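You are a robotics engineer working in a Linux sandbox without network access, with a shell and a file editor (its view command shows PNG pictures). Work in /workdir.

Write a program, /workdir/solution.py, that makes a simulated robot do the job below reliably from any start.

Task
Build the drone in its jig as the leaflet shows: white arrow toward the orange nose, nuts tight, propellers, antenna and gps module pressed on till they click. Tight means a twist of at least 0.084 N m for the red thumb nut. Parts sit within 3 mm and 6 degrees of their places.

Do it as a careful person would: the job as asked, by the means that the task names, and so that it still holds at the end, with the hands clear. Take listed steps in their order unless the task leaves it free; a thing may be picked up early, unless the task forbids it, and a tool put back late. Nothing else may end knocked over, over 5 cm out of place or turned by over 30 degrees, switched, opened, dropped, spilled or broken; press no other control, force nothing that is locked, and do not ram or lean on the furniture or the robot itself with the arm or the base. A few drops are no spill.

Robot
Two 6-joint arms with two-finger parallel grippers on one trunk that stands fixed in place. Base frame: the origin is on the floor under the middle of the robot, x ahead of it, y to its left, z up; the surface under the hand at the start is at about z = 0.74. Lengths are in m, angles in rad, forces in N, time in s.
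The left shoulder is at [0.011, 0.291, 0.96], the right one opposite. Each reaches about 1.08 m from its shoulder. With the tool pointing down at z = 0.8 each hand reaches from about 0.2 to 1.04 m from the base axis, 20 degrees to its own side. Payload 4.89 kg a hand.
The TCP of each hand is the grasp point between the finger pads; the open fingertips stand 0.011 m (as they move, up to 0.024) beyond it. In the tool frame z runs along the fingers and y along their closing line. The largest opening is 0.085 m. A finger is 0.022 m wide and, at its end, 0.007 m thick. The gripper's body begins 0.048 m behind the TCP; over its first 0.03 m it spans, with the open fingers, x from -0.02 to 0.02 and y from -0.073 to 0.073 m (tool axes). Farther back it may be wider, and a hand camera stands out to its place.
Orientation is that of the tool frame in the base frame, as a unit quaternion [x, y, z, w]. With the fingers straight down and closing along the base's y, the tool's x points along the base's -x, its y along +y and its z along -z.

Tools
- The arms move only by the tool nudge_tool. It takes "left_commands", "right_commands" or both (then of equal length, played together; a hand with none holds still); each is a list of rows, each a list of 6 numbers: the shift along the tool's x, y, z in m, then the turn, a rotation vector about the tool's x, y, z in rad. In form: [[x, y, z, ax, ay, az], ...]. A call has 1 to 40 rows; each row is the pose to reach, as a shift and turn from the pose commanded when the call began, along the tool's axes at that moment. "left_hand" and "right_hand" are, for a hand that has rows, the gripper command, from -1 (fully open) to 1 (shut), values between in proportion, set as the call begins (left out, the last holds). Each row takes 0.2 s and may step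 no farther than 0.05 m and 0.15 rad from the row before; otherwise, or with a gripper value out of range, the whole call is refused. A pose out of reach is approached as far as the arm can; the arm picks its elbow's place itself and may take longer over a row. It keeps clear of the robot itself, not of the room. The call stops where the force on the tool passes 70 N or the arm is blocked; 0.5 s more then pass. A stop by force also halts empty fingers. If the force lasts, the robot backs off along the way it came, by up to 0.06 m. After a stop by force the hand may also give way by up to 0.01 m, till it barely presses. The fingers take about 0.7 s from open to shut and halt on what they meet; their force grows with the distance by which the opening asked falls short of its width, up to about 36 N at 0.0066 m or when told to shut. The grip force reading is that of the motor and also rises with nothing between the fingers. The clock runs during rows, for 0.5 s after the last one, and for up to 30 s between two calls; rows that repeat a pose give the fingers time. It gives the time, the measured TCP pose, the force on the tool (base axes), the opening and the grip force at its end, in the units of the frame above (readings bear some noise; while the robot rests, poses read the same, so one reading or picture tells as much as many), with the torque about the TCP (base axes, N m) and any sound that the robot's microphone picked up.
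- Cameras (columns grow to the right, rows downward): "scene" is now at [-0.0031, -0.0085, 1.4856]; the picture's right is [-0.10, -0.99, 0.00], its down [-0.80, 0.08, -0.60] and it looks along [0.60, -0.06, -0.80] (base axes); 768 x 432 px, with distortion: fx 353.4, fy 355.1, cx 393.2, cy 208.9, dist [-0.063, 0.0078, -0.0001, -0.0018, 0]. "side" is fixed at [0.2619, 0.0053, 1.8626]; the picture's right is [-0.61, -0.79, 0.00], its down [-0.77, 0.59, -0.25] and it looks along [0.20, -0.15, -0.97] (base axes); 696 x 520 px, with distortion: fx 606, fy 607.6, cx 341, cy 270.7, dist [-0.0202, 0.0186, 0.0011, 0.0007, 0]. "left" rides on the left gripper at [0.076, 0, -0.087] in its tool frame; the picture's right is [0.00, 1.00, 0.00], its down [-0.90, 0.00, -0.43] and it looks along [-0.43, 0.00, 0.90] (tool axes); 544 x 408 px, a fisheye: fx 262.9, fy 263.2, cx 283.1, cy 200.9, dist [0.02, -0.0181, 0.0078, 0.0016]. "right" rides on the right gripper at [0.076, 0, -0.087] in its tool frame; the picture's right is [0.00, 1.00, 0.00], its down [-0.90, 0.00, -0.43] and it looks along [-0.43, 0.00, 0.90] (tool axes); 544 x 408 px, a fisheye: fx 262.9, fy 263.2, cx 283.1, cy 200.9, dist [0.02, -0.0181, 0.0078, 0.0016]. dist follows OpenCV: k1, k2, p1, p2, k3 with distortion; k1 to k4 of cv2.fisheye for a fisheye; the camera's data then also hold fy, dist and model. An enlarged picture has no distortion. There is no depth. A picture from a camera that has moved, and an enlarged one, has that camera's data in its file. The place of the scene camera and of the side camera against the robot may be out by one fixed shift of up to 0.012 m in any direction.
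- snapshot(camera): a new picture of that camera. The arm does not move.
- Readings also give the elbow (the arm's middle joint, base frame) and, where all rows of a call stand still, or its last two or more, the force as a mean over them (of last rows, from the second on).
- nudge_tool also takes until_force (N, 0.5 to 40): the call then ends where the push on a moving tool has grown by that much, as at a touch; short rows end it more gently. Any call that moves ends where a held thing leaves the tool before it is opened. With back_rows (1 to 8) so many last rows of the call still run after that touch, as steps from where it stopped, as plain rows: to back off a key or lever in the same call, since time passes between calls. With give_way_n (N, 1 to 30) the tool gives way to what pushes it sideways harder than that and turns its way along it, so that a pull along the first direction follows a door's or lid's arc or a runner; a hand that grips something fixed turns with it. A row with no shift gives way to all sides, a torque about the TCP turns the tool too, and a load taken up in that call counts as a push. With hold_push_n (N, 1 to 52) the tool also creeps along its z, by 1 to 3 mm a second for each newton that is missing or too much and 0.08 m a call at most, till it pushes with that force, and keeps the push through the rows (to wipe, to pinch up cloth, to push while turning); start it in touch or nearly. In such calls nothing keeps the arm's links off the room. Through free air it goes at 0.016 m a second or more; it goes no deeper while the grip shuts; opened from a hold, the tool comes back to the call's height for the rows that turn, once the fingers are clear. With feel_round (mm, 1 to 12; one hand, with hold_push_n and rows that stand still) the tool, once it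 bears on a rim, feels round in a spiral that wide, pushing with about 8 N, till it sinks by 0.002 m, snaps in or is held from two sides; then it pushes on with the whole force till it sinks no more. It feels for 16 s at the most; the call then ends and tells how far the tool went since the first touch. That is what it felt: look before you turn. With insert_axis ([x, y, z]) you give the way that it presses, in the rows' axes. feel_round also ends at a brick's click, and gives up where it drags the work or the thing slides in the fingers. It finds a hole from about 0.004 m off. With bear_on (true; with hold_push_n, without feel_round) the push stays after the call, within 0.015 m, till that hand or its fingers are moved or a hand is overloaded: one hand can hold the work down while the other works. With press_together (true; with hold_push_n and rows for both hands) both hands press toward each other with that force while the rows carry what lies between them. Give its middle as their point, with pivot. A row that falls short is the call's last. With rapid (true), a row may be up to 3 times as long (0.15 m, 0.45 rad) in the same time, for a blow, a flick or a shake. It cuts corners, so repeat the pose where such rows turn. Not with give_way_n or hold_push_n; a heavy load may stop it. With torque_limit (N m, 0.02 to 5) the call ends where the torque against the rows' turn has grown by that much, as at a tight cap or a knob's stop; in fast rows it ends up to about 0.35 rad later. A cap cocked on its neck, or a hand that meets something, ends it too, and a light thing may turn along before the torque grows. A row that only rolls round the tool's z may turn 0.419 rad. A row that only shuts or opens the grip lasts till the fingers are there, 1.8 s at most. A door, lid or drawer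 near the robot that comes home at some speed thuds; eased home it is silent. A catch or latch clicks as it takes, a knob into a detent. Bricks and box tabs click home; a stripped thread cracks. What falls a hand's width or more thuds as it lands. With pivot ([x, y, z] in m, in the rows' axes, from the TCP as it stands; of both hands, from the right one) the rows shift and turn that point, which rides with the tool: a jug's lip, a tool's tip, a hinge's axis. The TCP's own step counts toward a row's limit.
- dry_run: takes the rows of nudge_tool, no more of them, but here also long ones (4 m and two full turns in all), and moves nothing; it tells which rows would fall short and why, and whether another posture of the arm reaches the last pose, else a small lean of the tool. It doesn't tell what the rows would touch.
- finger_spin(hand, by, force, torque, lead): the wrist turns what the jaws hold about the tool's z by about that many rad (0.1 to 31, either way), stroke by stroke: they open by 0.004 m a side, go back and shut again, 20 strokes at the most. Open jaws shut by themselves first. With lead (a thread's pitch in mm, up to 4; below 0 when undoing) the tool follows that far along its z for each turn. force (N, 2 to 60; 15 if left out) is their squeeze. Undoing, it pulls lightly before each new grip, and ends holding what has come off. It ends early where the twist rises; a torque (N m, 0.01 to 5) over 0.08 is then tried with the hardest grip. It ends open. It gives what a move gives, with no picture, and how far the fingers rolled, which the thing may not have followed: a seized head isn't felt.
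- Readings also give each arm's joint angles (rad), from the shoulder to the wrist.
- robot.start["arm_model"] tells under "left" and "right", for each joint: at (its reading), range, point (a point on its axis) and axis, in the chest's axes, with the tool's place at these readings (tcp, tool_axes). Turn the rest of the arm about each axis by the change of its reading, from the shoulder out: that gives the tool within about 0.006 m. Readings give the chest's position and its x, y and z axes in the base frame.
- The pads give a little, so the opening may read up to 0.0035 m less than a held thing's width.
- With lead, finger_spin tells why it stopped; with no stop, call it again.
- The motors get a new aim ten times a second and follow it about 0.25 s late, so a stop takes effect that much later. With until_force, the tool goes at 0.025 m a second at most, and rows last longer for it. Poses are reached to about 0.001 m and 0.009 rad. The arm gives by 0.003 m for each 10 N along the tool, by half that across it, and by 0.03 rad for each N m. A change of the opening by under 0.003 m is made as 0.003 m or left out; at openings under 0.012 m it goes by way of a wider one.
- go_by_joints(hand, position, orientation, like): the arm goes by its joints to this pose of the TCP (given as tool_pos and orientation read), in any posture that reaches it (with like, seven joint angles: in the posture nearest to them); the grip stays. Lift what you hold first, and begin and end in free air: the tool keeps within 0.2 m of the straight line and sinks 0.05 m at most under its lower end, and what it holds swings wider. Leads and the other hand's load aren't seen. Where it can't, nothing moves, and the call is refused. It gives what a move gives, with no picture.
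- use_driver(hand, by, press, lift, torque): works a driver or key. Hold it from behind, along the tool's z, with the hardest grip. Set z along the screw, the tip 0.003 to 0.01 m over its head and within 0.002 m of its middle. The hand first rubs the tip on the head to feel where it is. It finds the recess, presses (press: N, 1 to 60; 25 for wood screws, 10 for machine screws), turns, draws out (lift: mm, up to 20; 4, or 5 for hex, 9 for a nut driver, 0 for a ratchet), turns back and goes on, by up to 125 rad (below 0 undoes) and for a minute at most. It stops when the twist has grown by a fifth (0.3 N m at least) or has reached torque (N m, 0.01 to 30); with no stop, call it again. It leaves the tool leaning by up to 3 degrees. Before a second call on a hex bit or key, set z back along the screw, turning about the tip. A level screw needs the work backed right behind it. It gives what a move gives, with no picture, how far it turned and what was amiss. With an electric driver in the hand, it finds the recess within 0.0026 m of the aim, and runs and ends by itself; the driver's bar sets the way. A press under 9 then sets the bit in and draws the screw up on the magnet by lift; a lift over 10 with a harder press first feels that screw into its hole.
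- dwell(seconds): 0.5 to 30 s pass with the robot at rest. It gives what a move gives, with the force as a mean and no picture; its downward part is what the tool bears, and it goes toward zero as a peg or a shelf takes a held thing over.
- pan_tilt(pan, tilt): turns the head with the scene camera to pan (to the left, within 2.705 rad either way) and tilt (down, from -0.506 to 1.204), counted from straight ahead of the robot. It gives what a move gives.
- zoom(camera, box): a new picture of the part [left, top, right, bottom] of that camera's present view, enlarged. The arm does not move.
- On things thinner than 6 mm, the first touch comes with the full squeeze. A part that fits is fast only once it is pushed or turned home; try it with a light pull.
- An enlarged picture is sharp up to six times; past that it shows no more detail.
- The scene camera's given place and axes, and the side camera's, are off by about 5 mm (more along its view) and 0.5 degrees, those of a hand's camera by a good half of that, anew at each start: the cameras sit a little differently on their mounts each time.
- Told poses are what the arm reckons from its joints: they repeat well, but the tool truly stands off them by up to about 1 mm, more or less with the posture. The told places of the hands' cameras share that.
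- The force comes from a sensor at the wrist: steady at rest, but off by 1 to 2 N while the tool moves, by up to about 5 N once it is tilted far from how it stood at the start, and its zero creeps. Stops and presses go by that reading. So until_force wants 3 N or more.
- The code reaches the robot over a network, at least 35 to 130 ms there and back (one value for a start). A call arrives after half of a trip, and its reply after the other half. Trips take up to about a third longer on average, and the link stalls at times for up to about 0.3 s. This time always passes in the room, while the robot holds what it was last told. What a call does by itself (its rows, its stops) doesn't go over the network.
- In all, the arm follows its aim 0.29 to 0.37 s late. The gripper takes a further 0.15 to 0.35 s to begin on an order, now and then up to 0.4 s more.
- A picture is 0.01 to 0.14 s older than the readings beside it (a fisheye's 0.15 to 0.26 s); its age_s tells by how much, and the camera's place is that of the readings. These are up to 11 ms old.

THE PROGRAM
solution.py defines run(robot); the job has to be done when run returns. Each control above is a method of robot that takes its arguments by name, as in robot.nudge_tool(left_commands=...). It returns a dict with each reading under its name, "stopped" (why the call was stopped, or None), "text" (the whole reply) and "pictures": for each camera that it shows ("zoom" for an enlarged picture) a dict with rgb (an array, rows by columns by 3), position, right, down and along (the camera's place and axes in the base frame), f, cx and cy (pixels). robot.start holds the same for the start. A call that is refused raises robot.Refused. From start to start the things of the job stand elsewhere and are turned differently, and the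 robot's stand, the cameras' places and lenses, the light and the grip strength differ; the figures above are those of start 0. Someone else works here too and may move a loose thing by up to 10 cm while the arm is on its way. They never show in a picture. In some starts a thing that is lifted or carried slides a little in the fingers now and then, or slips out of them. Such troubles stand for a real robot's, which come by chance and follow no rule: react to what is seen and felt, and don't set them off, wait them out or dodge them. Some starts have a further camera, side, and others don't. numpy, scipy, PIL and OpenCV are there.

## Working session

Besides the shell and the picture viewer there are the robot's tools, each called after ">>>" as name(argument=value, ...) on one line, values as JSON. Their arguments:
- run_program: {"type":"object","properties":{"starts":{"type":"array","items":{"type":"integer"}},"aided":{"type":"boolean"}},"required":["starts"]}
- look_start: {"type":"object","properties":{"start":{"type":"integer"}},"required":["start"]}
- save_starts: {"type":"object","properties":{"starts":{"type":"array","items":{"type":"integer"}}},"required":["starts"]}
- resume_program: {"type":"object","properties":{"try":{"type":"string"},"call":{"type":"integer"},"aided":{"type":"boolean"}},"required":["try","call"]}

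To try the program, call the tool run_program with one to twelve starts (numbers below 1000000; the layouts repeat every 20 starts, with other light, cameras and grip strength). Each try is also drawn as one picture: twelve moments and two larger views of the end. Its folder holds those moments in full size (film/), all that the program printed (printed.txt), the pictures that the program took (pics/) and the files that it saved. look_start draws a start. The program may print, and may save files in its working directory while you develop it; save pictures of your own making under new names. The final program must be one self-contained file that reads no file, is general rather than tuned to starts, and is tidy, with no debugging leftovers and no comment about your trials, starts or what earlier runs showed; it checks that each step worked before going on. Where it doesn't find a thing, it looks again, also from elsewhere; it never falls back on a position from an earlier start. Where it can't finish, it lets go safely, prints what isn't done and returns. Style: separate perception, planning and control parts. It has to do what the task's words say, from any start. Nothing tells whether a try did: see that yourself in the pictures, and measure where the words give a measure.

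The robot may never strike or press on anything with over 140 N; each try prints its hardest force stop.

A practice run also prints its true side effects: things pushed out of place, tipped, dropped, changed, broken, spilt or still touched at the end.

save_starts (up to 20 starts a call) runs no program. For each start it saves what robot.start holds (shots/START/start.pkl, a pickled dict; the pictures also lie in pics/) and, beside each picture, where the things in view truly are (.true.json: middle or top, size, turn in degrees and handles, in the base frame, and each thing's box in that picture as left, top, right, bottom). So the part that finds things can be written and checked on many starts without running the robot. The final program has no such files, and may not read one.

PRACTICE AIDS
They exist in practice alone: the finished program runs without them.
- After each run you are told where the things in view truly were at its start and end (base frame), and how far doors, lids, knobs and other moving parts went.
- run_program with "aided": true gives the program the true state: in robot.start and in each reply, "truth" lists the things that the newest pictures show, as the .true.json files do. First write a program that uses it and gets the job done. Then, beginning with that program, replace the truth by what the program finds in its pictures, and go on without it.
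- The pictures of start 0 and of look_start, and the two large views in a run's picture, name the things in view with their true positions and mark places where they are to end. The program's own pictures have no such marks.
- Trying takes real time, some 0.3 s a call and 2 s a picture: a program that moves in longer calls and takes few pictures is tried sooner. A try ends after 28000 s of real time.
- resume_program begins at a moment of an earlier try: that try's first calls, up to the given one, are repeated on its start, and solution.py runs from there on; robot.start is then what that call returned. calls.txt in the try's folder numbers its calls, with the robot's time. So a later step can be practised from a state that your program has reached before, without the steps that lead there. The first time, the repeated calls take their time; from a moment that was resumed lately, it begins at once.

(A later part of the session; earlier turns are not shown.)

```bash
cd /workdir; cat src/d_planning.py src/e_control.py
```

```text
# ======================================================================================
# Planning
# ======================================================================================

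FINGER_GAP = 5.0        # between each pad and a part before the fingers shut
MOST_ROLL = 2.85        # of the wrist, either way
DETOUR = 12.0           # the cost of putting a part aside to take it anew


class ArmModel:
    """The links of one arm, to tell how a tool pose stretches it and rolls its wrist."""

    def __init__(self, start, name):
        model = start["arm_model"][name]
        chest = shift(*1000 * np.array(start["chest position"]))
        chest[:3, :3] = np.array(start["chest axes"]).T
        points = apply(chest, 1000 * np.array([*model["point"], model["tcp"]]))
        axes = np.array(model["axis"]) @ chest[:3, :3].T
        self.shoulder = points[0]
        self.length = np.linalg.norm(np.cross(np.diff(points[[1, 3, 4]], axis=0), axes[1]), axis=1).sum()
        self.sideways = (points[5] - points[0]) @ axes[1]
        self.wrist = abs((points[7] - points[4]) @ axes[5])
        self.hand = abs((points[7] - points[5]) @ axes[6])

    def bend(self, tool):
        """At a tool pose: the length that the arm has to spare, its wrist's roll and the wrist's height."""
        zx, zy, zz = tool[:3, 2]
        x, y, z = tool[:3, 3] - self.hand * tool[:3, 2] - self.shoulder
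        swing = np.arctan2(y, x) - np.arcsin(self.sideways / max(np.hypot(x, y), abs(self.sideways)))
        c, s = np.cos(swing), np.sin(swing)
        outward = np.array([-zz * c, -zz * s, zx * c + zy * s])
        outward /= np.linalg.norm(outward)
        wrist = np.array([x + self.sideways * s, y - self.sideways * c, z]) - self.wrist * outward
        roll = np.arctan2(outward @ tool[:3, 1], -outward @ tool[:3, 0])
        return self.length - np.linalg.norm(wrist), roll, wrist[2] + self.shoulder[2]

    def strain(self, tool):
        """A cost for working at a tool pose and a little above it; infinite if the arm can't."""
        spare, roll, height = self.bend(tool)
        if spare < 16 or abs(roll) > MOST_ROLL or height < MAT_Z + 125 or lean(tool) > 1.15:
            return np.inf
        return 60 / spare + 0.4 * abs(roll) + 4 * lean(tool) ** 2

    def within_reach(self, tool, pivot):
        """A tool pose, swung about pivot toward the shoulder as far as it takes to reach it."""
        axis = np.cross(pivot - self.shoulder, (0, 0, 1)) / apart(pivot, self.shoulder)
        for angle in np.arange(0, 0.75, 0.05):
            swung = shift(*pivot) @ pose(turn=angle * axis) @ shift(*-pivot) @ tool
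            if self.bend(swung)[0] > 16:
                break
        return swung

    def turn_between(self, start, end):
        """The turn about the vertical from start to end that keeps the wrist within its range."""
        needed = self.bend(start)[1] - self.bend(end)[1]
        return needed + wrap(heading(end) - heading(start) - needed)


def viewpoint(point, side, offset=(35, 0, 110)):
    """The tool pose, fingers down, in whose axes point lies at offset."""
    return tool_down(point, side) @ shift(*-np.array(offset, float))


def between(start, end, share, turn):
    """A pose on the way from start to end that turns by turn about the vertical."""
    rest = Rotation.from_matrix((spin(turn) @ start)[:3, :3].T @ end[:3, :3]).as_rotvec()
    result = spin(share * turn) @ start @ pose(turn=share * rest)
    result[:3, 3] = start[:3, 3] + share * (end[:3, 3] - start[:3, 3])
    return result


def face_points(solid, z, spacing=4.0):
    """Points around and in the middle of a solid's face at height z."""
    points = [solid.outline.mean(axis=0)]
    for a, b in zip(solid.outline, np.roll(solid.outline, -1, axis=0)):
        points += list(np.linspace(a, b, int(np.linalg.norm(b - a) / spacing) + 1, endpoint=False))
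    return at_height(points, z)


@lru_cache(maxsize=None)
def gripper_points(opening):
    camera, wrist = Solid(rectangle(22, 95, -22, 22), -110, -72, None), Solid(circle(0, 0, 42), -290, -118, None)
    return np.vstack([face_points(solid, solid.top) for solid in [*gripper_solids(opening), camera, wrist]])


@lru_cache(maxsize=None)
def part_points(shape):
    return np.vstack([face_points(solid, z) for solid in shape.solids for z in (solid.bottom, solid.top)])


def crowding(bench, heights, tool, opening):
    """A cost for how deep the gripper reaches into the height map."""
    depth = np.clip(1.0 - bench.clearance(heights, apply(tool, gripper_points(round(opening)))), 0, 8)
    return depth.max() + 0.2 * depth.sum()


def route(bench, heights, start, end, turn, points):
    """Poses from start to end, or to above it, that keep these points of the tool clear of the height map."""
    count = int(max(apart(start, end) / 15, abs(turn) / 0.15, angle_between(start, end) / 0.1)) + 2
    poses = [between(start, end, share, turn) for share in np.linspace(0, 1, count)]
    widened = cv2.dilate(heights, np.ones((9, 9)))
    needed = np.array([p[2, 3] + max(0, 7 - bench.clearance(widened, apply(p, points)).min()) for p in poses])
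    level = np.minimum(np.maximum.accumulate(needed), np.maximum.accumulate(needed[::-1])[::-1])
    level = np.maximum(level, np.maximum(np.r_[level[1:], level[-1]], np.r_[level[0], level[:-1]]))
    return [shift(z=z - p[2, 3]) @ p for p, z in zip(poses, level)]


@lru_cache(maxsize=None)
def seat_turns(shape):
    """The turns about its axis with which a part fits its seat."""
    count = 12 if shape.symmetry in (0, 3) else shape.symmetry
    return [spin(2 * np.pi * k / count) for k in range(count)]


def seat_of(place):
    return place.carrier.item.pose @ place.seat


@dataclass
class Plan:
    hand: "Hand"
    item: Item
    grip: Grip
    lift: float
    cost: float
    place: Place = None         # None if the item is only to be put aside
    turn: np.ndarray = None     # of the part about its axis, in its seat

    @property
    def grasp(self):
        """The tool's pose when it takes the item."""
        return shift(z=self.lift) @ self.item.pose @ self.grip.tool

    @property
    def held(self):
        """The part's pose in the tool's axes."""
        return inverse(self.grasp) @ self.item.pose

    @property
    def seat(self):
        return seat_of(self.place) @ self.turn


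def on_its_way_in(item, place):
    """The seat, turned like the item, if the item is on its bolts, shaft or socket already."""
    offset = inverse(seat_of(place)) @ item.pose
    period = 2 * np.pi / item.shape.symmetry if item.shape.symmetry in (1, 4) else 1e-9
    twisted = wrap(heading(offset), period)
    if apart(offset, (0, 0)) < 2.5 and offset[2, 3] < place.depth - 2 and offset[2, 2] > 0.98 and abs(twisted) < 0.12:
        return seat_of(place) @ spin(heading(offset) - twisted)
    return None


def ways_to_take(bench, heights, hands, item):
    """Plans, as yet without a place, for all the grips that a hand reaches; the best first."""
    plans = []
    for grip in item.shape.grips:
        for lift in np.linspace(0, grip.lift, 3):
            tool = shift(z=lift) @ item.pose @ grip.tool
            strains = [hand.arm.strain(tool) for hand in hands]
            if min(strains) == np.inf or abs(tool[2, 1]) > 0.7:
                continue
            tips = tool @ shift(z=tip_length(grip.width))
            failures = sum(apart(tips, other) < 7 and abs(tips[:3, 1] @ other[:3, 1]) > 0.9 for other in bench.failed_grips)
            cost = grip.cost + lift / 2 + 10 * failures + crowding(bench, heights, tool, grip.width + 2 * FINGER_GAP)
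            plans += [Plan(hand, item, grip, lift, cost + strain + apart(hand.pose, tool) / 250)
                      for hand, strain in zip(hands, strains) if strain < np.inf]
    return sorted(plans, key=lambda plan: plan.cost)


def plan_move(bench, hands, item, place):
    """The best way to bring an item to a place, or else aside; None if no hand reaches it."""
    heights = bench.heights([item])
    takes = ways_to_take(bench, heights, hands, item)
    if not takes:
        return None
    best = replace(takes[0], cost=takes[0].cost + DETOUR + 100 * (item.moves + (item.shape is ANTENNA)))
    for take in takes if place else []:
        if take.cost < best.cost and abs(take.grip.lean) <= item.shape.mounting_lean:
            tool = inverse(take.held)
            for turn in seat_turns(item.shape):
                put = seat_of(place) @ turn @ tool
                cost = take.cost + take.hand.arm.strain(put)
                for opening in (take.grip.width, take.grip.width + 8):
                    cost += crowding(bench, heights, put, opening) / 2 if cost < best.cost else 0
                if cost < best.cost:
                    best = replace(take, cost=cost, place=place, turn=turn)
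    return best


def choose(bench, hands, items, places):
    """The best plan for any of the items: for one that is half in already, else for the farthest free place."""
    plans = []
    for item in items:
        begun = [place for place in places if on_its_way_in(item, place) is not None]
        crowds = {place: len(set(in_the_way(bench, place)) - {item}) for place in begun or places}
        place = min(crowds, key=lambda place: (crowds[place], -seat_of(place)[0, 3]), default=None)
        if plan := plan_move(bench, hands, item, place):
            plans.append(replace(plan, cost=plan.cost + 20 * crowds.get(place, 0) - 1000 * len(begun)))
    return min(plans, key=lambda plan: plan.cost, default=None)


def in_the_way(bench, place, margin=14):
    """The loose items that lie under or close to the part of a place."""
    if place.fastening != "rest":
        return []
    outline = apply(seat_of(place), part_points(place.shape))[:, :2]
    return [item for item in bench.loose() if apart(item.pose, seat_of(place)) < 200 and item.shape is not ANTENNA
            and cdist(outline, apply(item.pose, part_points(item.shape))[:, :2]).min() < margin]


def look_back(setbacks):
    """How far back from the mat's middle to survey it; after setbacks, from other places."""
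    return (0, 0, 70, -60)[setbacks % 4]


def free_spot(bench, hands, hand, jig):
    """A pose on the mat, clear of the drone and handy for both arms, for what a hand holds."""
    item, heights = hand.item, bench.heights([hand.item])
    shape, cells = item.shape, bench.cells[::6, ::6].reshape(-1, 2)
    resting = pitch(shape.leans[len(shape.leans) // 2]) @ shift(*-shape.middle)
    corners = apply(resting, shape.corners)
    radius = np.linalg.norm(corners[:, :2], axis=1).max()
    bare = (heights == MAT_Z) & (bench.inland > 15)
    room = bench.CELL * cv2.distanceTransform(bare.astype(np.uint8), cv2.DIST_L2, 3)[::6, ::6].ravel() - radius
    costs = (cdist(cells, [other.arm.shoulder[:2] for other in hands]).max(axis=1)
             + 0.5 * np.linalg.norm(cells - item.key[:2], axis=1) + 20 * np.maximum(22 - room, 0)
             + 20 * np.maximum(135 + radius - np.linalg.norm(cells - jig[:2, 3], axis=1), 0))
    options = []
    for k, angle in itertools.product(np.argsort(costs)[:60], ALL_ROUND[::2]):
        spot = shift(*cells[k], MAT_Z - corners[:, 2].min()) @ spin(angle) @ resting
        tool = spot @ inverse(hand.held)
        options.append((costs[k] / 20 + hand.arm.strain(tool) + crowding(bench, heights, shift(z=6) @ tool, hand.opening + 8),
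                        spot))
    return min(options, key=lambda option: option[0])[1]


# ======================================================================================
# Control
# ======================================================================================

class Mishap(Exception):
    """A step didn't work out; it may be tried again."""


class Rig:
    """The robot and its newest readings."""

    def __init__(self, robot):
        self.robot, self.readings = robot, dict(robot.start)
        self.hands = [Hand(self, "left"), Hand(self, "right")]

    def call(self, name, **arguments):
        try:
            reply = getattr(self.robot, name)(**arguments)
        except self.robot.Refused as refusal:
            raise Mishap(f"{name} was refused: {refusal}") from refusal
        self.readings.update(reply)
        return reply


class Hand:
    """One arm with its gripper and camera."""

    def __init__(self, rig, name):
        self.rig, self.name = rig, name
        self.arm = ArmModel(rig.robot.start, name)
        self.side = np.sign(self.arm.shoulder[1])
        self.mount = np.eye(4)      # where the camera truly sits against its told place
        self.bias = np.zeros(3)     # where the tool truly stands against its told place
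        self.lens = View(rig.robot.start["pictures"][name], self.mount, self.pose, self.opening)
        self.item, self.held = None, None       # what the fingers hold, and its pose in the tool's axes
        self.parked = False

    def reading(self, key):
        return self.rig.readings[f"{self.name}_{key}"]

    @property
    def pose(self):
        matrix = shift(*1000 * np.array(self.reading("tool_pos")) + self.bias)
        matrix[:3, :3] = Rotation.from_quat(self.reading("orientation")).as_matrix()
        return matrix

    @property
    def opening(self):
        return 1000 * self.reading("grip_width")

    def facing(self, tool):
        """The direction of the camera's side at a tool pose, if the wrist can keep it with the fingers down."""
        roll = self.arm.bend(tool_down(tool[:3, 3], heading(tool)))[1]
        return heading(tool) + roll - np.clip(roll, -2.6, 2.6)

    def sight(self):
        """The camera's whole view from where the hand stands, without a picture."""
        view = copy(self.lens)
        view.told, view.mount = self.pose @ inverse(view.tool) @ view.told, self.mount
        view.tool, view.gripper = self.pose, gripper_solids(self.opening)
        return view

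    def look(self, things, margin):
        """An enlarged picture of what can be seen of these items, with a margin (mm) around them."""
        view = self.sight()
        pixels = np.vstack([view.project(apply(things[0].pose, things[0].shape.middle)),
                            *(edge_pixels(view, thing.shape, thing.pose) for thing in things)])
        low, high = pixels.min(axis=0), pixels.max(axis=0)
        scale = view.focal[0] / np.linalg.norm(things[0].key - view.eye)
        half = np.clip((high - low).max() / 2 + margin * scale, 45, 125)
        middle = np.clip((low + high) / 2, half, view.size - half)
        return self.zoom([*middle - half, *middle + half])

    def zoom(self, box):
        reply = self.rig.call("zoom", camera=self.name, box=[float(edge) for edge in box])
        return View(reply["pictures"]["zoom"], self.mount, self.pose, self.opening, self.bias)

    def nudge(self, rows, opening, **options):
        self.parked = False
        if opening is not None:
            options[f"{self.name}_hand"] = float(np.clip(1 - 2 * opening / MAX_OPENING, -1, 1))
        return self.rig.call("nudge_tool", **{f"{self.name}_commands": rows}, **options)

    def play(self, poses, opening=None, **options):
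        """One call that takes the tool through these poses."""
        rows = np.array([untwist(inverse(self.pose) @ p) for p in poses]) * [1e-3, 1e-3, 1e-3, 1, 1, 1]
        return self.nudge(rows.tolist(), opening, **options)

    def follow(self, corners, opening=None, within=6.0):
        """Go through free air along a line of poses, gently with a load, and come to rest at the last."""
        poses = paced([self.pose, *corners], *((25, 0.2) if self.item else (70, 0.3)))
        poses += poses[-1:] * 2
        while poses:
            count = next((k for k, row in enumerate(poses[:40]) if angle_between(self.pose, row) > 2.7), 40)
            reply = self.play(poses[:count], opening, rapid=True)
            if reply["stopped"]:
                raise Mishap(f"the {self.name} hand was stopped: {reply['stopped']}")
            poses = poses[count:]
        if np.linalg.norm((self.pose - corners[-1])[:3, 3]) > within:
            raise Mishap(f"the {self.name} hand fell short")

    def way_over(self, bench, target, opening):
        points = gripper_points(round(max(self.opening, opening or 0)))
        if self.item:
            points = np.vstack([points, apply(self.held, part_points(self.item.shape))])
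        turn = self.arm.turn_between(self.pose, target)
        return route(bench, bench.heights([self.item]), self.pose, target, turn, points)

    def travel(self, bench, target, opening=None):
        """Go to a pose, over whatever stands between."""
        self.follow([*self.way_over(bench, target, opening), target], opening)

    def hover(self, bench, target, sight, opening=None):
        """Go as near to a pose as reach and room allow, still facing the point sight."""
        self.follow(self.way_over(bench, self.arm.within_reach(target, sight), opening), opening, within=np.inf)

    def advance(self, way, limit, pace=3.0):
        """Move straight by the vector way, pace mm a row, unless the push grows by limit first; end at ease."""
        count = min(int(np.linalg.norm(way) / pace) + 1, 40)
        poses = [shift(*way * share) @ self.pose for share in np.arange(1, count + 1) / count]
        reply = self.play(poses, until_force=limit)
        if self.item and self.opening < 3:
            raise Mishap(f"the {self.item.shape.name} has slipped out")
        lag = (poses[-1] - self.pose)[:3, 3]
        if not reply["stopped"] and np.linalg.norm(lag) > 1.5:
            self.play([shift(*-lag) @ self.pose])
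        return reply

    def gap(self, seat):
        """How far the held part stands over its seat."""
        return (inverse(seat) @ self.pose @ self.held)[2, 3]

    def feel_round(self, way):
        """Press the held part along way and circle till it slips into its hole."""
        axis = self.pose[:3, :3].T @ way
        self.play([self.pose] * 2, hold_push_n=8, feel_round=2.5, insert_axis=axis.tolist())

    @property
    def roll_room(self):
        """How far the wrist may still roll about the tool's z, forward and back."""
        return np.array([MOST_ROLL, -MOST_ROLL]) - self.arm.bend(self.pose)[1]

    def roll(self, angle, lead=0.0, opening=None, **options):
        """Set the fingers, then turn about the tool's z, going along it by lead for each full turn."""
        angles = [0.0] * (4 if opening else 0) + np.linspace(0, angle, int(abs(angle) / 0.41) + 2)[1:].tolist()
        return self.nudge([[0, 0, 1e-3 * lead * a / (2 * np.pi), 0, 0, a] for a in angles], opening, **options)

    def spin(self, angle, torque, lead):
        """Turn a nut stroke by stroke; tells how far the fingers rolled and whether the torque was reached."""
        reply = self.rig.call("finger_spin", hand=self.name, by=angle, force=20, torque=torque, lead=lead)
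        return abs(reply["fingers rolled"]), "torque asked for" in (reply["stopped"] or "")

    def set_fingers(self, opening):
        return self.play([self.pose], opening)

    def let_go(self, distance):
        """Open the fingers a little and draw back."""
        if self.reading("grasp_force") > 2:
            self.set_fingers(min(self.opening + 8, MAX_OPENING))
        self.item = None
        self.follow([self.pose @ shift(z=-distance)], within=np.inf)


def paced(corners, longest, widest):
    """Rows along a line of poses, no longer and no wider than given, that stop at its sharp corners."""
    moves = np.array([untwist(inverse(a) @ b) for a, b in zip(corners, corners[1:])])
    steps = np.diff([corner[:3, 3] for corner in corners], axis=0)
    times = np.maximum(np.linalg.norm(steps, axis=1) / longest, np.linalg.norm(moves[:, 3:], axis=1) / widest)
    upright = [np.hypot(*step[:2]) < 0.2 * abs(step[2]) for step in steps]
    rows = []
    for _, leg in itertools.groupby(np.flatnonzero(times > 1e-3), key=lambda k: upright[k]):
        leg = list(leg)
        ends = np.cumsum(times[leg])
        for moment in np.linspace(0, ends[-1], int(np.ceil(ends[-1])) + 1)[1:]:
            n = min(np.searchsorted(ends, moment), len(leg) - 1)
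            k, share = leg[n], 1 - (ends[n] - moment) / times[leg[n]]
            rows.append(corners[k] @ twist(share * moves[k]))
        rows.append(rows[-1])
    return rows[:-1] or corners[-1:]
```

```bash
cd /workdir; cat src/f_job.py src/z_debug.py
```

```text
# ======================================================================================
# The job
# ======================================================================================

SURE, CLEAR = 0.5, 0.65         # share of a part's edges that pictures must confirm, and that one alone must
SURVEY_BOXES = ([100, 15, 315, 250], [251, 15, 466, 250])
TIGHT = 0.14            # N m, safely above what the task asks for
THREAD_PITCH = 0.7
CLICK_PUSHES = (28, 36)
PATIENCE = 10           # mishaps in a row before the job is given up


class Job:
    def __init__(self, robot):
        self.rig = Rig(robot)
        self.hands = self.rig.hands
        self.bench = Bench(rectangle(400, 750, -450, 450))
        self.base = Place(FRAME, None, np.eye(4), 0)
        self.steps = leaflet(self.base)
        self.in_work = None     # the place to which a part was last brought

    @property
    def jig(self):
        return self.base.item.pose

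    def nearest_hand(self, where):
        return min(self.hands, key=lambda hand: apart(hand.arm.shoulder, where))

    # Getting to know the bench.

    def look_out(self, hand, back, outward=0.0, opening=None):
        """Take a hand high over its half of the mat."""
        x, y = self.bench.mat.mean(axis=0)
        below = np.array([x - back, y + hand.side * (250 + outward), MAT_Z])
        hand.hover(self.bench, tool_down(below + (0, 0, 340 - outward / 3), np.pi) @ pitch(-0.12), below, opening)

    def park(self, hand):
        if not hand.parked:
            self.look_out(hand, 80, outward=130)
            hand.parked = True

    def make_room(self, hand):
        for other in self.hands:
            if other is not hand:
                self.park(other)

    def survey(self, back):
        """Pictures of the whole mat, two by each hand."""
        views = {}
        for hand in sorted(self.hands, key=lambda hand: hand.pose[2, 3]):
            self.make_room(hand)
            self.look_out(hand, back, opening=MAX_OPENING)
            views[hand] = [hand.zoom(box) for box in SURVEY_BOXES]
        return views

    def look_at(self, hand, item, side, margin, offset=(35, 0, 110), opening=None):
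        """A picture of an item from above."""
        middle = apply(item.pose, item.shape.middle)
        hand.hover(self.bench, viewpoint(middle, side, offset), middle, opening)
        return hand.look([item], margin)

    def calibrate(self, hand):
        """Measure the base plate from four sides, and with it how the hand's camera sits."""
        self.make_room(hand)
        views, frame, middle = [], self.base.item, apply(self.jig, (0, 0, 25))
        for side, tilt, offset in ((-1.6, 0, (40, 40, 90)), (0, 0.4, (20, 0, 100)),
                                   (0, -0.35, (0, 0, 100)), (1.6, 0, (40, -40, 90))):
            hand.hover(self.bench, tool_down(middle, np.pi + side) @ pitch(-tilt) @ shift(*-np.array(offset)), middle)
            views.append(hand.look([frame], 18))
        fit = calibrate(views, self.jig)
        if fit.support < 0.5:
            raise Mishap("the base plate isn't seen clearly")
        hand.mount = fit.mount
        if not frame.mounted:
            frame.pose, frame.mounted = shift(*fit.pose[:2, 3], MAT_Z) @ spin(heading(fit.pose)), True
        hand.bias = hand.bias + (self.jig - fit.pose)[:3, 3]

    def begin(self, setbacks):
        """Find the mat, the jig and the parts."""
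        self.bench = Bench(find_mat([hand.lens for hand in self.hands], self.bench.mat))
        self.bench.clutter[:] = False
        seen = self.survey(look_back(setbacks))
        views = sum(seen.values(), [])
        self.bench = Bench(find_mat(views, self.bench.mat))
        self.bench.items = find_items(views, FRAME, 1, [], self.bench.doubt)
        self.bench.note_clutter(views)
        if not self.bench.items:
            raise Mishap("the jig isn't seen")
        self.base.item = self.bench.items[0]
        for hand in list(seen)[::-1]:
            self.calibrate(hand)
            for view in seen[hand]:
                view.mount = hand.mount
        self.bench.take_stock(views)

    # Taking a part.

    def plan(self, shape, items, places):
        """The best way to bring one of the items to one of the places, or aside."""
        plan = choose(self.bench, self.hands, items, places)
        if items and not plan:
            self.inspect(self.nearest_hand(items[0].pose), items[0], np.pi)
            plan = choose(self.bench, self.hands, items, places)
        if not plan:
            self.bench.misses += items
            raise Mishap(f"no {shape.name} is {'within reach' if items else 'seen'}")
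        return plan

    def inspect(self, hand, item, side):
        """Look closely at a loose item, if need be from two places, and note how it lies and what is around it."""
        self.make_room(hand)
        covers = self.bench.covers(item, item.pose)
        views = [self.look_at(hand, item, side, 45)]
        fit = locate(views, item.shape, item.pose, 10, covers)
        if fit.support < CLEAR:
            views.append(self.look_at(hand, item, side, 45, offset=(0, -45 * hand.side, 110)))
            known = [other for other in self.bench.items if other is not item]
            fit = best_fit([locate(views, item.shape, fit.pose, 10, covers),
                            search(views, item.shape, item.key, known, covers)])
        if fit.support < SURE:
            self.bench.misses.append(item)
            raise Mishap(f"the {item.shape.name} isn't where it was seen")
        item.pose = fit.pose
        self.bench.note_clutter(views)
        return views

    def take(self, plan):
        """Grip the item where it lies; returns the plan as it stands after a close look."""
        item, shape, looking = plan.item, plan.item.shape, plan.hand
        views = self.inspect(looking, item, looking.facing(plan.grasp))
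        plan = self.plan(shape, [item], [plan.place] if plan.place else [])
        hand, width = plan.hand, plan.grip.width
        self.make_room(hand)
        over = min(tip_length(width) - apply(plan.held, shape.corners)[:, 2].min() + 14, 55)
        hand.travel(self.bench, plan.grasp @ shift(z=-over), width + 2 * FINGER_GAP)
        fit = locate([*views, hand.look([item], 10)], shape, item.pose, 8, self.bench.covers(item, item.pose))
        if fit.support < SURE:
            raise Mishap(f"the {shape.name} has moved")
        item.pose = fit.pose
        self.bench.failed_grips.append(plan.grasp @ shift(z=tip_length(width)))
        hand.follow([plan.grasp @ shift(z=10 - over)])
        hand.advance((plan.grasp - hand.pose)[:3, 3], 6, pace=5)
        if (inverse(plan.grasp) @ hand.pose)[2, 3] < -max(2.5, plan.grip.lift - plan.lift + 1):
            raise Mishap(f"the fingers met something on their way to the {shape.name}")
        hand.set_fingers(0)
        if abs(hand.opening - width + 0.5) > 3:
            hand.set_fingers(width + 2 * FINGER_GAP)
            raise Mishap(f"the fingers missed the {shape.name}")
        self.bench.failed_grips.pop()
        hand.item, hand.held = item, plan.held
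        hand.held[[0, 2], 3] = (inverse(hand.pose) @ item.pose)[[0, 2], 3]
        return plan

    def put_aside(self, hand):
        """Set what the hand holds down, upright, on a free spot of the mat."""
        item = hand.item
        item.pose = hand.pose @ hand.held
        spot = free_spot(self.bench, self.hands, hand, self.jig)
        hand.follow([shift(z=22) @ hand.pose], within=np.inf)
        hand.travel(self.bench, shift(z=16) @ spot @ inverse(hand.held))
        hand.advance(np.array([0, 0, -24.0]), 3, pace=1.5)
        item.pose, item.moves = spot, item.moves + 1
        hand.let_go(30)

    # Mounting a part.

    def look_at_carrier(self, plan):
        """Measure the part that is to carry the held one, while it isn't hidden yet."""
        hand, carrier = plan.hand, plan.place.carrier.item
        above = plan.seat @ shift(z=plan.place.depth + 19) @ inverse(hand.held)
        hand.hover(self.bench, shift(*turned((-45, 0), heading(above))) @ above, plan.seat[:3, 3])
        plan.item.pose = hand.pose @ hand.held
        view = hand.look([carrier], 8)
        fit = fit_edges([view], carrier.shape, carrier.pose, (1, 0.4, 0.02, 0.03), 2.0,
                        self.bench.covers(carrier, carrier.pose))
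        if fit.support < SURE:
            raise Mishap(f"the {carrier.shape.name} isn't seen in its place")
        carrier.pose = fit.pose
        return view

    def line_up(self, plan, views):
        """Hold the part straight over its seat, as a picture of both shows it; returns the seat."""
        hand, item, carrier = plan.hand, plan.item, plan.place.carrier.item
        others = [other for other in self.bench.items if other.mounted and other is not carrier]
        landmark = joined(carrier, others) if carrier.shape is FRAME else carrier.shape
        above = shift(z=plan.place.depth + 4)
        hand.travel(self.bench, plan.seat @ above @ inverse(hand.held))
        for _ in range(4):
            item.pose = hand.pose @ hand.held
            view = hand.look([item, carrier], 6)
            fit = locate_held(view, item.shape, item.pose)
            if fit.support < SURE:
                raise Mishap(f"the {item.shape.name} isn't seen in the fingers")
            item.pose, hand.held = fit.pose, inverse(hand.pose) @ fit.pose
            fit = fit_edges([*views, view], landmark, carrier.pose, (0.4, 0.2, 0.002, 0.004), 0.8,
                            self.bench.covers(carrier, carrier.pose))
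            seat = fit.pose @ plan.place.seat @ plan.turn if fit.support > SURE else plan.seat
            error = untwist(inverse(seat @ above) @ item.pose)
            if np.abs(error[:2]).max() > 0.5 or np.abs(error[3:]).max() > 0.008:
                hand.follow([seat @ above @ inverse(hand.held)])
            if np.abs(error[:3]).max() < 1.5 and np.abs(error[3:]).max() < 0.02:
                return seat
        raise Mishap(f"the {item.shape.name} can't be lined up")

    def lower(self, plan, seat, feel):
        """Lower the part onto its bolts, shaft or socket; tells whether it got as far as it should."""
        hand, place, down = plan.hand, plan.place, -seat[:3, 2]
        left_over = 2.0 if place.fastening == "rest" else min(4.8, place.depth / 2)
        if hand.gap(seat) > place.depth:
            hand.advance(down * 8.5, 4, pace=1.2)
        if hand.gap(seat) > max(place.depth - 3, left_over):
            if not feel:
                return False
            hand.feel_round(down)
        if hand.gap(seat) > 5:
            hand.advance(down * (hand.gap(seat) - 3), 8)
        hand.advance(down * (hand.gap(seat) + 2.5), 4, pace=1.2)
        if hand.gap(seat) > left_over and feel:
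            hand.feel_round(down)
        return hand.gap(seat) < left_over

    def bring(self, plan):
        """Carry the held part to its place and lower it; returns its seat."""
        hand = plan.hand
        hand.follow([shift(z=22) @ hand.pose])
        views = [] if plan.place.carrier is self.base else [self.look_at_carrier(plan)]
        self.in_work = plan.place
        for attempt in range(4):
            seat = self.line_up(plan, views)
            if self.lower(plan, seat, feel=attempt > 0):
                return seat
            hand.follow([shift(*seat[:3, 2] * (plan.place.depth + 5 - hand.gap(seat))) @ hand.pose])
        raise Mishap(f"the {plan.item.shape.name} doesn't go on")

    def screw_down(self, hand, seat):
        """Run the nut down with a light grip, then tighten it."""
        hand.roll(hand.roll_room[0], hold_push_n=3)
        for _ in range(6):
            hand.roll(hand.roll_room[1], opening=21)
            hand.roll(hand.roll_room[0], THREAD_PITCH, opening=11)
            if hand.opening < 11.7:
                break
        hand.roll(hand.roll_room[1] / 2, opening=21)
        self.tighten(hand, seat)

    def tighten(self, hand, seat):
        for _ in range(5):
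            turned, tight = hand.spin(12, TIGHT, THREAD_PITCH)
            if tight and turned < 0.5:
                return
        raise Mishap("the thumb nut doesn't get tight")

    def press_home(self, hand, seat):
        for push in CLICK_PUSHES:
            if "snap" in hand.advance(-seat[:3, 2] * (hand.gap(seat) + push), push, pace=1.5)["text"]:
                return
        if hand.gap(seat) > 0.5:
            raise Mishap(f"the {hand.item.shape.name} doesn't click home")

    def mount(self, plan):
        """Bring the held part to its place, fasten it and check that it sits."""
        hand, item, place = plan.hand, plan.item, plan.place
        seat = on_its_way_in(item, place)
        if seat is None:
            seat = self.bring(plan)
        elif not self.lower(plan, seat, feel=True):
            raise Mishap(f"the {item.shape.name} is stuck")
        try:
            if place.fastening == "screw":
                self.screw_down(hand, seat)
            elif place.fastening == "click":
                self.press_home(hand, seat)
        finally:
            item.pose = seat
            hand.let_go(place.depth + 15)
        fit = fit_edges([hand.look([item], 10)], item.shape, seat, (0.5, 1, 0.02, 0.01), 2.0,
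                        self.bench.covers(item, seat))
        error = untwist(inverse(seat) @ fit.pose)
        if fit.support < SURE or np.abs(error[:3]).max() > 2.5 or np.abs(error[3:]).max() > 0.08:
            raise Mishap(f"the {item.shape.name} doesn't sit in its place")
        item.pose, item.mounted, place.item = fit.pose, True, item

    def fill_one(self, places):
        """Mount one part of a step; if need be, first put it aside, or what lies where it is to go."""
        shapes = dict.fromkeys(place.shape for place in places)
        for _ in range(PATIENCE):
            shape = next((shape for shape in shapes if self.bench.loose(shape)), places[0].shape)
            plan = self.plan(shape, self.bench.loose(shape), [place for place in places if place.shape is shape])
            blockers = [item for item in in_the_way(self.bench, plan.place) if item is not plan.item] if plan.place else []
            plan = self.take(self.plan(blockers[0].shape, blockers[:1], []) if blockers else plan)
            if plan.place:
                return self.mount(plan)
            self.put_aside(plan.hand)
        raise Mishap(f"there is no way to mount the {shape.name}")

    # Going on after a mishap.

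    def free_hands(self):
        """Put down what the hands still hold, and take them up from the work."""
        for hand in self.hands:
            if hand.item and hand.opening > 3:
                self.put_aside(hand)
            elif hand.pose[2, 3] < MAT_Z + 150:
                hand.item = None
                hand.follow([hand.pose @ shift(z=-35)], within=np.inf)

    def left_in_place(self):
        """The part, if any, that got onto the place last worked at without being finished."""
        place, self.in_work = self.in_work, None
        if place is None or place.item:
            return []
        seat = seat_of(place)
        hand = self.nearest_hand(seat)
        self.make_room(hand)
        views = [self.look_at(hand, Item(place.shape, seat), np.pi, 20, offset, MAX_OPENING)
                 for offset in ((35, 0, 110), (0, 0, 85))]
        covers = [(item.pose, item.shape.solids) for item in self.bench.items if item.mounted]
        fit = locate(views, place.shape, seat @ shift(z=3), 12, covers)
        if fit.support < 0.6:
            return []
        self.in_work = place
        return [Item(place.shape, fit.pose)]

    def recover(self, setbacks):
        self.free_hands()
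        if self.base.item and self.base.item.mounted:
            known = self.left_in_place()
            self.bench.take_stock(sum(self.survey(look_back(setbacks)).values(), []), known)

    def persist(self, action):
        """Carry out an action; after a mishap, see how things stand and try again."""
        for setbacks in range(PATIENCE):
            try:
                if setbacks:
                    self.recover(setbacks)
                return action(setbacks)
            except Mishap as mishap:
                print(f"Trying again: {mishap}.")
        raise Mishap("too many mishaps in a row")

    def do(self, places):
        while empty := [place for place in places if place.item is None]:
            self.persist(lambda _: self.fill_one(empty))

    def withdraw(self):
        self.free_hands()
        for hand in sorted(self.hands, key=lambda hand: hand.pose[2, 3]):
            self.park(hand)

    def run(self):
        try:
            self.persist(self.begin)
            for places in self.steps:
                self.do(places)
            print("The drone is built.")
        except Mishap as mishap:
            missing = Counter(place.shape.name for places in self.steps for place in places if place.item is None)
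            print(f"Giving up: {mishap}. Not mounted: {', '.join(f'{n} {name}' for name, n in missing.items())}.")
        for _ in range(3):
            try:
                return self.withdraw()
            except Mishap as mishap:
                print(f"The hands aren't clear yet: {mishap}.")


def run(robot):
    cv2.setNumThreads(1)
    Job(robot).run()


# ---- development only ----
import pickle as _pk, time as _time, os as _os, sys as _sys, traceback as _tb
_D = dict(n=0, k=0, log=None, t0=_time.time(), rig=None)
_OPT = dict(resume=None, stop=None, skip='')
#OPT#
def _L(*a):
    if _D['log'] is None: _D['log'] = open('log.txt', 'w')
    _D['log'].write(f"[{_D['n']}] " + ' '.join(map(str, a)) + '\n'); _D['log'].flush()
def _show(T): return f"({T[0,3]:.1f},{T[1,3]:.1f},{T[2,3]:.1f} y{np.degrees(heading(T)):.1f} l{np.degrees(lean(T)):.1f})"
def _d(A, B):
    e = untwist(inverse(A) @ B); return "d(" + " ".join(f"{v:.2f}" for v in e[:3]) + " | " + " ".join(f"{v:.1f}" for v in np.degrees(e[3:])) + ")"
def _who(skip=2):
    f = _sys._getframe(skip); names = []
    while f and len(names) < 2:
        n = f.f_code.co_name
        if not n.startswith(('_', '<')) and n not in ('play', 'call', 'nudge'): names.append(n)
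        f = f.f_back
    return '<'.join(names)
_call = Rig.call
def _rcall(self, name, **a):
    r = _call(self, name, **a); _D['n'] += 1
    if name != 'zoom':
        h = next((h for h in self.hands if h.name + '_commands' in a or a.get('hand') == h.name), self.hands[0])
        rows = a.get(h.name + '_commands', [])
        o = {k: (round(v, 3) if isinstance(v, float) else v) for k, v in a.items() if not k.endswith('_commands') and k not in ('rapid', 'hand')}
        _L(f"t{r['clock']:.0f} {h.name[0]} {_who()} r{len(rows)} {o or ''} -> {_show(h.pose)} F{np.round(h.reading('ft_force'), 1).tolist()} w{h.opening:.1f}", ('STOP ' + r['stopped'].replace('stopped in ', '').replace('the force on the tool changed by as much as was asked', 'touch').split('; the commanded')[0][:150]) if r['stopped'] else '')
        with open('texts.txt', 'a') as f: f.write(f"[{_D['n']}] {r['text']}\n")
        extra = [l for l in r['text'].split('\n') if l.strip() and not l.startswith(('clock', 'left', 'right', 'chest', 'head', 'stopped', 'strokes'))]
        if extra: _L('   TEXT', ' / '.join(extra)[:400])
    return r
Rig.call = _rcall
_vinit = View.__init__
def _view(self, picture, mount, tool, opening, bias=(0, 0, 0)):
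    _vinit(self, picture, mount, tool, opening, bias); self.n = _D['n']
    if picture.get('model') != 'fisheye':
        with open('views.pkl', 'ab') as f: _pk.dump((self.n, {k: v for k, v in picture.items() if k != 'rgb'}, cv2.imencode('.jpg', self.rgb, [1, 97])[1], mount, tool, opening, np.array(bias)), f)
View.__init__ = _view
_fit = fit_edges
def _fit_edges(views, shape, guess, spread, reach=1.2, others=(), mount_spread=(0, 0)):
    f = _fit(views, shape, guess, spread, reach, others, mount_spread)
    _L(f"   fit {_who()} {shape.name} v{[v.n for v in views]} {_show(f.pose)} s{f.support:.2f}/{f.seen} {_d(guess, f.pose)}")
    with open('fits.pkl', 'ab') as o:
        _pk.dump(dict(n=_D['n'], who=_who(), views=[v.n for v in views], shape=shape.name, guess=guess, spread=spread, reach=reach, pose=f.pose, support=f.support,
                      others=[(p, next(s.name for s in [FRAME] + PARTS if s.solids is so)) for p, so in others]), o)
    return f
fit_edges = _fit_edges
_minit = Mishap.__init__
def _mishap(self, *a): _minit(self, *a); _L('MISHAP', *a)
Mishap.__init__ = _mishap
class _P(_pk.Pickler):
    def persistent_id(self, o):
        if isinstance(o, Shape): return ('shape', o.name)
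        if isinstance(o, Rig): return ('rig',)
        if isinstance(o, Hand): return ('hand', o.name)
        if isinstance(o, type) and o.__name__ in ('Item', 'Place', 'Bench', 'Grip', 'Plan', 'Solid'): return ('class', o.__name__)
def _save(job):
    _os.makedirs('state', exist_ok=True)
    with open(f"state/{_D['n']}.pkl", 'wb') as f:
        d = {k: v for k, v in job.__dict__.items() if k not in ('rig', 'hands')}
        import io, zlib
        b = io.BytesIO(); _P(b).dump((d, [(h.mount, h.bias) for h in job.hands])); f.write(zlib.compress(b.getvalue(), 1))
def _load(job, path):
    import io, zlib
    class U(_pk.Unpickler):
        def persistent_load(self, i):
            return {'shape': lambda: next(s for s in [FRAME] + PARTS if s.name == i[1]), 'rig': lambda: job.rig,
                    'hand': lambda: next(h for h in job.hands if h.name == i[1]), 'class': lambda: globals()[i[1]]}[i[0]]()
    d, hs = U(io.BytesIO(zlib.decompress(open(path, 'rb').read()))).load()
    job.__dict__.update(d)
    for k in ('misses', 'failed_grips'): job.bench.__dict__.setdefault(k, [])
    fresh = sum(leaflet(Place(FRAME, None, np.eye(4), 0)), [])
    for p, q in zip(sum(job.steps, []), fresh): p.seat, p.depth = q.seat, q.depth
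    for h, (m, b) in zip(job.hands, hs): h.mount, h.bias = m, b
_pick = Job.take
def _jpick(self, plan, *a):
    _save(self)
    _L(f"=== {plan.item.shape.name} {plan.hand.name} at {_show(plan.item.pose)} cost {plan.cost:.1f} cpu {_time.process_time():.0f} real {_time.time() - _D['t0']:.0f}")
    if _OPT['stop'] == plan.item.shape.name: raise SystemExit
    p = _pick(self, plan, *a); t = p.grip.tool @ shift(z=tip_length(p.grip.width))
    _L(f"   plan {p.hand.name} {'mount' if p.place else 'ASIDE'} at {t[:3, 3].round(1).tolist()} side {np.degrees(heading(t)):.0f} lean {p.grip.lean} lift {p.lift:.1f} cost {p.cost:.1f} item {_show(p.item.pose)}"); return p
Job.take = _jpick
_begin = Job.begin
def _jbegin(self, k):
    if _OPT['resume']:
        _D['n'] = int(_os.path.basename(_OPT['resume'])[:-4]); _load(self, _OPT['resume'])
    else:
        _begin(self, k)
        _L('items', [(i.shape.name[:5], *i.key[:2].round().astype(int).tolist()) for i in self.bench.items], [h.bias.round(2) for h in self.hands])
Job.begin = _jbegin
_gap = Hand.gap
_lower = Job.lower
def _jlower(self, plan, seat, feel):
    r = _lower(self, plan, seat, feel); _L(f"   lower {plan.item.shape.name} {r} gap {plan.hand.gap(seat):.1f}"); return r
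Job.lower = _jlower
print = lambda *a, _p=print: (_L('PRINT', *a), str(a[0]).startswith('Trying') or _p(str(a[0])[:70]))
_do = Job.do
def _jdo(self, places):
    if places[0].shape.name not in _OPT['skip']: _do(self, places)
Job.do = _jdo
_run = run
def run(robot):
    if _OPT['resume']:
        st = _pk.load(open(_os.path.dirname(_os.path.dirname(_OPT['resume'])) + '/start.pkl', 'rb'))
        now = dict(robot.start); robot.start.update(st)
        _rinit = Rig.__init__
        def init(self, robot):
            _rinit(self, robot); self.readings.update(now)
        Rig.__init__ = init
    _pk.dump(dict(robot.start) if not _OPT['resume'] else st, open('start.pkl', 'wb'))
    try: _run(robot)
    except SystemExit: pass
    except Exception:
        _L(_tb.format_exc()); print(_tb.format_exc()[-120:])
    _L(f"END cpu {_time.process_time():.0f} real {_time.time() - _D['t0']:.0f}")
```

```bash
cd /workdir; cat dev/lg.sh; python3 dev/sm.py 017; grep -n "MISHAP\|===\|plan " runs/017_start19/log.txt | cut -c1-170 | head -90
```

```text
#!/bin/bash
# lg.sh run_start from to [width]
d=/workdir/runs/${1/_/_start}
grep -v "best_fit" $d/log.txt | awk -F'[][]' -v a=$2 -v b=$3 '$2>=a && $2<=b' | sed -e "s/'until_force': //; s/'right_hand': /h/; s/'left_hand': /h/; s/follow<//; s/advance<//" | cut -c1-${4:-200}
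017_start1 aaa[80:gap28.9]a^-.15 CEFPTOnnnnGAp^.15 pyy The drone is built. cpu 28 real 4750
017_start2 aaan_n_a <116:left hand was stopped: row 8 (left hand): held thing left tool> aCEF <194:right hand was stopped: row 9 (right hand): held thing left tool> _ <197:flight controller has slipped out> FPTOnnnnGAppyy The drone is built. cpu 42 real 4875
017_start3 aaan_aC <122:fingers missed clamp plate> C <139:fingers missed clamp plate> CEFP[216:gap21.8]~TOnn[308:gap5.8]nn[375:gap6.4]GA <427:right hand was stopped: row 8 (right hand): held thing left tool> A^-1.0 ppy^.15 [515:gap7.9]~y The drone is built. cpu 45 real 4809
017_start4 a <30:motor arm has moved> aaa[93:gap29.5]n_a^.15 CEFPTOn <262:finger_spin was refused: controller broke call off>  <263:right hand was stopped: row 3 (right hand): held thing left tool> nnn[354:gap5.5]~n^-1.0 _n <400:thumb nut isn't where it was seen> n^-1.0  <419:left hand was stopped: row 14 (left hand): held thing left tool> nGAp^.15 [516:gap9.2]~py[560:gap7.0]y The drone is built. cpu 49 real 6191
017_start5 aaaaCEFPTOnnn[298:gap6.4]nG[368:gap2.3]Ap[416:gap4.2]~pyy The drone is built. cpu 32 real 4935
017_start7 aaaa^-.3 CE <129:speed controller isn't where it was seen> EFPT^.15 [206:gap19.9]~O[231:gap9.0]~n[255:gap6.1]~nnn[358:gap5.9]GA^.15 pp[457:gap5.6]y^.15 y The drone is built. cpu 49 real 5720
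017_start8 aaan_a^.55 _aCEFP[193:gap2.9]T^.15 Onnnn[357:gap7.0]GA^.15 ppy^.15 y The drone is built. cpu 30 real 4764
017_start10 aaaaC <107:fingers missed clamp plate> C <120:clamp plate has moved> C <137:fingers missed clamp plate> C <154:fingers missed clamp plate> C <171:fingers missed clamp plate> C <188:fingers missed clamp plate> CEFPTOnn[352:gap4.8]~n[391:gap5.6]~n[428:gap8.2]~GAp[506:gap7.6]pyy The drone is built. cpu 59 real 5111
017_start11 aaa^-.3 n_n_aCEFPTOnnnnG <364:gps module isn't where it was seen> G <380:gps module has moved> G <394:gps module isn't where it was seen> G <407:gps module isn't where it was seen> G <420:gps module isn't where it was seen> G <433:gps module isn't where it was seen> G <446:gps module isn't where it was seen> G <459:gps module isn't where it was seen> G <476:gps module isn't where it was seen> G <488:gps module isn't where it was seen>  <488:too many mishaps in a row>  Giving up: too many mishaps in a row. No cpu 50 real 4278
017_start19 aaa <68:fingers met something on their way to motor arm> a <85:fingers met something on their way to motor arm> aa <122:fingers met something on their way to motor arm> E_a^-.15 C^.15 EFPTO <271:top plate can't be lined up> _Onn[354:gap4.7]~n <382:thumb nut has moved> n[407:gap5.0]~n[446:gap6.5]GAp[524:gap7.7]py <566:left hand was stopped: row 18 (left hand): held thing left tool> y[589:gap9.3]~y <610:fingers missed yellow propeller> y <622:yellow propeller isn't where it was seen>  <630:no yellow propeller is seen> y <645:fingers met something on their way to yellow propeller> y <663:fingers met something on their way to yellow propeller>  <672:no yellow propeller is seen>  <680:no yellow propeller is seen> y <692:yellow propeller has moved>  <700:no yellow propeller is seen>  <708:no yellow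 propeller is seen>  <708:too many mishaps in a row>  Giving up: too many mishaps in a row. No cpu 63 real 5566
25:[25] === motor arm right at (525.0,79.4,754.4 y0.0 l8.0) cost 1.4 cpu 10 real 131
37:[32]    plan right mount at [31.0, 0.0, -3.0] side 180 lean 0.0 lift 0.0 cost 1.2 item (524.9,79.9,755.3 y-0.9 l7.7)
62:[44] === motor arm right at (793.1,20.3,754.5 y100.7 l8.0) cost 2.7 cpu 11 real 234
74:[51]    plan right mount at [31.0, 0.0, -3.0] side 180 lean 0.0 lift 0.0 cost 2.5 item (791.9,22.6,755.3 y99.1 l7.4)
87:[61] === motor arm right at (688.7,131.8,754.5 y170.8 l8.0) cost 3.6 cpu 12 real 327
99:[68] MISHAP the fingers met something on their way to the motor arm
106:[77] === motor arm right at (688.7,132.6,754.5 y170.8 l8.0) cost 8.8 cpu 17 real 410
119:[85] MISHAP the fingers met something on their way to the motor arm
126:[94] === motor arm left at (515.9,188.6,754.5 y-49.3 l8.0) cost 7.5 cpu 27 real 498
138:[101]    plan left mount at [8.0, 0.0, -3.0] side 180 lean 0.0 lift 4.0 cost 6.0 item (515.1,191.0,762.9 y-49.5 l0.3)
155:[114] === motor arm right at (688.5,132.0,754.5 y170.8 l8.0) cost 11.1 cpu 28 real 599
170:[122] MISHAP the fingers met something on their way to the motor arm
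177:[131] === speed controller right at (570.5,-150.3,750.0 y-90.0 l0.0) cost 13.7 cpu 33 real 673
186:[139]    plan right ASIDE at [0.0, 0.0, 1.2] side 0 lean 0.0 lift 0.0 cost 12.9 item (570.1,-150.5,749.3 y-89.8 l0.2)
192:[144] === motor arm right at (688.5,133.0,754.5 y170.8 l8.0) cost 8.2 cpu 33 real 735
205:[152]    plan right mount at [61.4, 0.0, -3.0] side 180 lean -0.15 lift 4.6 cost 10.5 item (688.6,133.9,754.7 y172.8 l7.4)
242:[167] === clamp plate right at (759.4,-199.7,759.0 y0.0 l0.0) cost 3.6 cpu 35 real 830
250:[174]    plan right mount at [0.0, 0.0, -3.0] side 180 lean 0.15 lift 0.0 cost 2.9 item (759.0,-198.8,758.9 y-0.1 l0.0)
265:[185] === speed controller right at (574.2,-180.0,747.5 y180.0 l0.0) cost 1.6 cpu 35 real 930
273:[192]    plan right mount at [0.0, 0.0, 1.2] side 0 lean 0.0 lift 0.0 cost 0.8 item (573.1,-180.5,749.5 y-179.6 l0.0)
286:[202] === flight controller right at (837.0,-332.5,750.0 y162.1 l0.0) cost 3.2 cpu 36 real 1039
294:[209]    plan right mount at [0.0, 0.0, 1.2] side 0 lean 0.0 lift 0.0 cost 1.1 item (843.1,-332.9,739.6 y162.5 l0.1)
308:[220] === camera pod right at (646.0,-142.8,750.0 y22.8 l0.0) cost 2.1 cpu 37 real 1155
316:[227]    plan right mount at [25.0, 0.0, 8.0] side 180 lean 0.0 lift 0.0 cost 1.7 item (647.3,-142.8,749.3 y22.6 l0.1)
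330:[238] === tail mount right at (652.9,-299.1,750.0 y0.0 l0.0) cost 1.9 cpu 37 real 1275
339:[246]    plan right mount at [25.0, 0.0, 8.0] side 180 lean 0.0 lift 0.0 cost 0.8 item (652.2,-298.7,749.6 y-0.2 l0.3)
354:[257] === top plate right at (758.8,-301.3,759.0 y0.0 l0.0) cost 1.9 cpu 38 real 1405
362:[264]    plan right mount at [0.0, 0.0, -3.0] side 180 lean 0.0 lift 0.0 cost 0.9 item (758.9,-300.9,758.6 y-0.2 l0.1)
383:[271] MISHAP the top plate can't be lined up
395:[287] === top plate left at (672.1,239.9,759.0 y0.0 l0.0) cost 0.9 cpu 41 real 1594
403:[294]    plan left mount at [0.0, 0.0, -3.0] side 180 lean 0.0 lift 1.8 cost 1.7 item (674.1,240.0,749.5 y-0.3 l0.1)
418:[305] === thumb nut right at (539.4,-269.0,750.0 y0.0 l0.0) cost 1.1 cpu 42 real 1707
429:[313]    plan right mount at [0.0, 0.0, 2.5] side 180 lean 0.0 lift 0.0 cost 0.7 item (538.9,-269.6,749.8 y0.0 l0.1)
471:[339] === thumb nut right at (504.7,-131.5,750.0 y0.0 l0.0) cost 1.5 cpu 44 real 2737
481:[346]    plan right mount at [0.0, 0.0, 2.5] side -150 lean 0.0 lift 0.0 cost 0.7 item (503.8,-133.0,750.0 y-0.0 l0.0)
531:[378] === thumb nut right at (515.2,-175.2,750.0 y0.0 l0.0) cost 1.3 cpu 45 real 3432
537:[382] MISHAP the thumb nut has moved
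543:[390] === thumb nut right at (534.4,-237.6,750.0 y0.0 l0.0) cost 1.1 cpu 46 real 3478
554:[398]    plan right mount at [0.0, 0.0, 2.5] side 180 lean 0.0 lift 0.0 cost 0.6 item (533.2,-237.7,749.9 y-0.0 l0.2)
608:[434] === thumb nut right at (493.2,-216.9,750.0 y0.0 l0.0) cost 1.5 cpu 48 real 4194
618:[441]    plan right mount at [0.0, 0.0, 2.5] side -165 lean 0.0 lift 0.0 cost 0.7 item (492.5,-217.1,749.7 y-0.3 l0.1)
654:[470] === gps module right at (595.1,-259.3,750.0 y28.6 l0.0) cost 1.6 cpu 49 real 4713
662:[477]    plan right mount at [0.0, 0.0, 6.5] side 180 lean 0.0 lift 0.0 cost 0.9 item (594.6,-259.9,749.4 y27.9 l0.2)
678:[489] === antenna right at (519.3,-390.0,750.0 y0.0 l0.0) cost 2.1 cpu 49 real 4801
686:[496]    plan right mount at [0.0, 0.0, 49.0] side 165 lean 0.0 lift 0.0 cost 0.7 item (519.2,-391.3,749.0 y-0.0 l0.0)
703:[509] === pink propeller left at (732.7,325.8,750.0 y43.6 l0.0) cost 1.4 cpu 50 real 4892
712:[517]    plan left mount at [0.0, 0.0, 8.5] side 150 lean 0.0 lift 0.0 cost 0.9 item (733.0,326.3,749.0 y43.6 l0.2)
747:[536] === pink propeller right at (624.1,-396.6,750.0 y30.0 l0.0) cost 0.7 cpu 51 real 5010
756:[544]    plan right mount at [0.0, 0.0, 8.5] side 135 lean 0.0 lift 0.0 cost 0.6 item (623.6,-397.2,749.1 y29.7 l0.1)
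772:[556] === yellow propeller left at (575.9,298.7,750.0 y110.7 l0.0) cost 1.2 cpu 52 real 5100
781:[564]    plan left mount at [0.0, 0.0, 8.5] side 75 lean 0.0 lift 0.0 cost 1.1 item (575.6,299.2,749.6 y110.5 l0.2)
784:[566] MISHAP the left hand was stopped: stopped in row 18 (left hand): the held thing left the tool; the commanded pose is now the measured one
790:[574] === yellow propeller right at (742.0,-396.7,750.0 y30.0 l0.0) cost 1.3 cpu 53 real 5146
798:[581]    plan right mount at [0.0, 0.0, 8.5] side 150 lean 0.0 lift 0.0 cost 0.8 item (743.6,-397.2,748.8 y28.7 l0.2)
833:[599] === yellow propeller right at (715.6,5.1,754.0 y23.1 l56.0) cost 21.5 cpu 54 real 5281
863:[610] MISHAP the fingers missed the yellow propeller
869:[618] === yellow propeller right at (669.1,34.2,754.7 y18.6 l61.6) cost 73.4 cpu 56 real 5344
893:[622] MISHAP the yellow propeller isn't where it was seen
899:[630] MISHAP no yellow propeller is seen
905:[638] === yellow propeller left at (688.3,27.5,754.0 y138.4 l56.0) cost 45.1 cpu 58 real 5388
917:[645] MISHAP the fingers met something on their way to the yellow propeller
923:[653] === yellow propeller right at (698.4,27.5,753.5 y147.0 l52.3) cost 51.7 cpu 59 real 5429
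949:[663] MISHAP the fingers met something on their way to the yellow propeller
956:[672] MISHAP no yellow propeller is seen
962:[680] MISHAP no yellow propeller is seen
968:[688] === yellow propeller right at (694.5,24.7,754.5 y174.7 l59.9) cost 40.6 cpu 62 real 5515
974:[692] MISHAP the yellow propeller has moved
980:[700] MISHAP no yellow propeller is seen
986:[708] MISHAP no yellow propeller is seen
988:[708] MISHAP too many mishaps in a row
```

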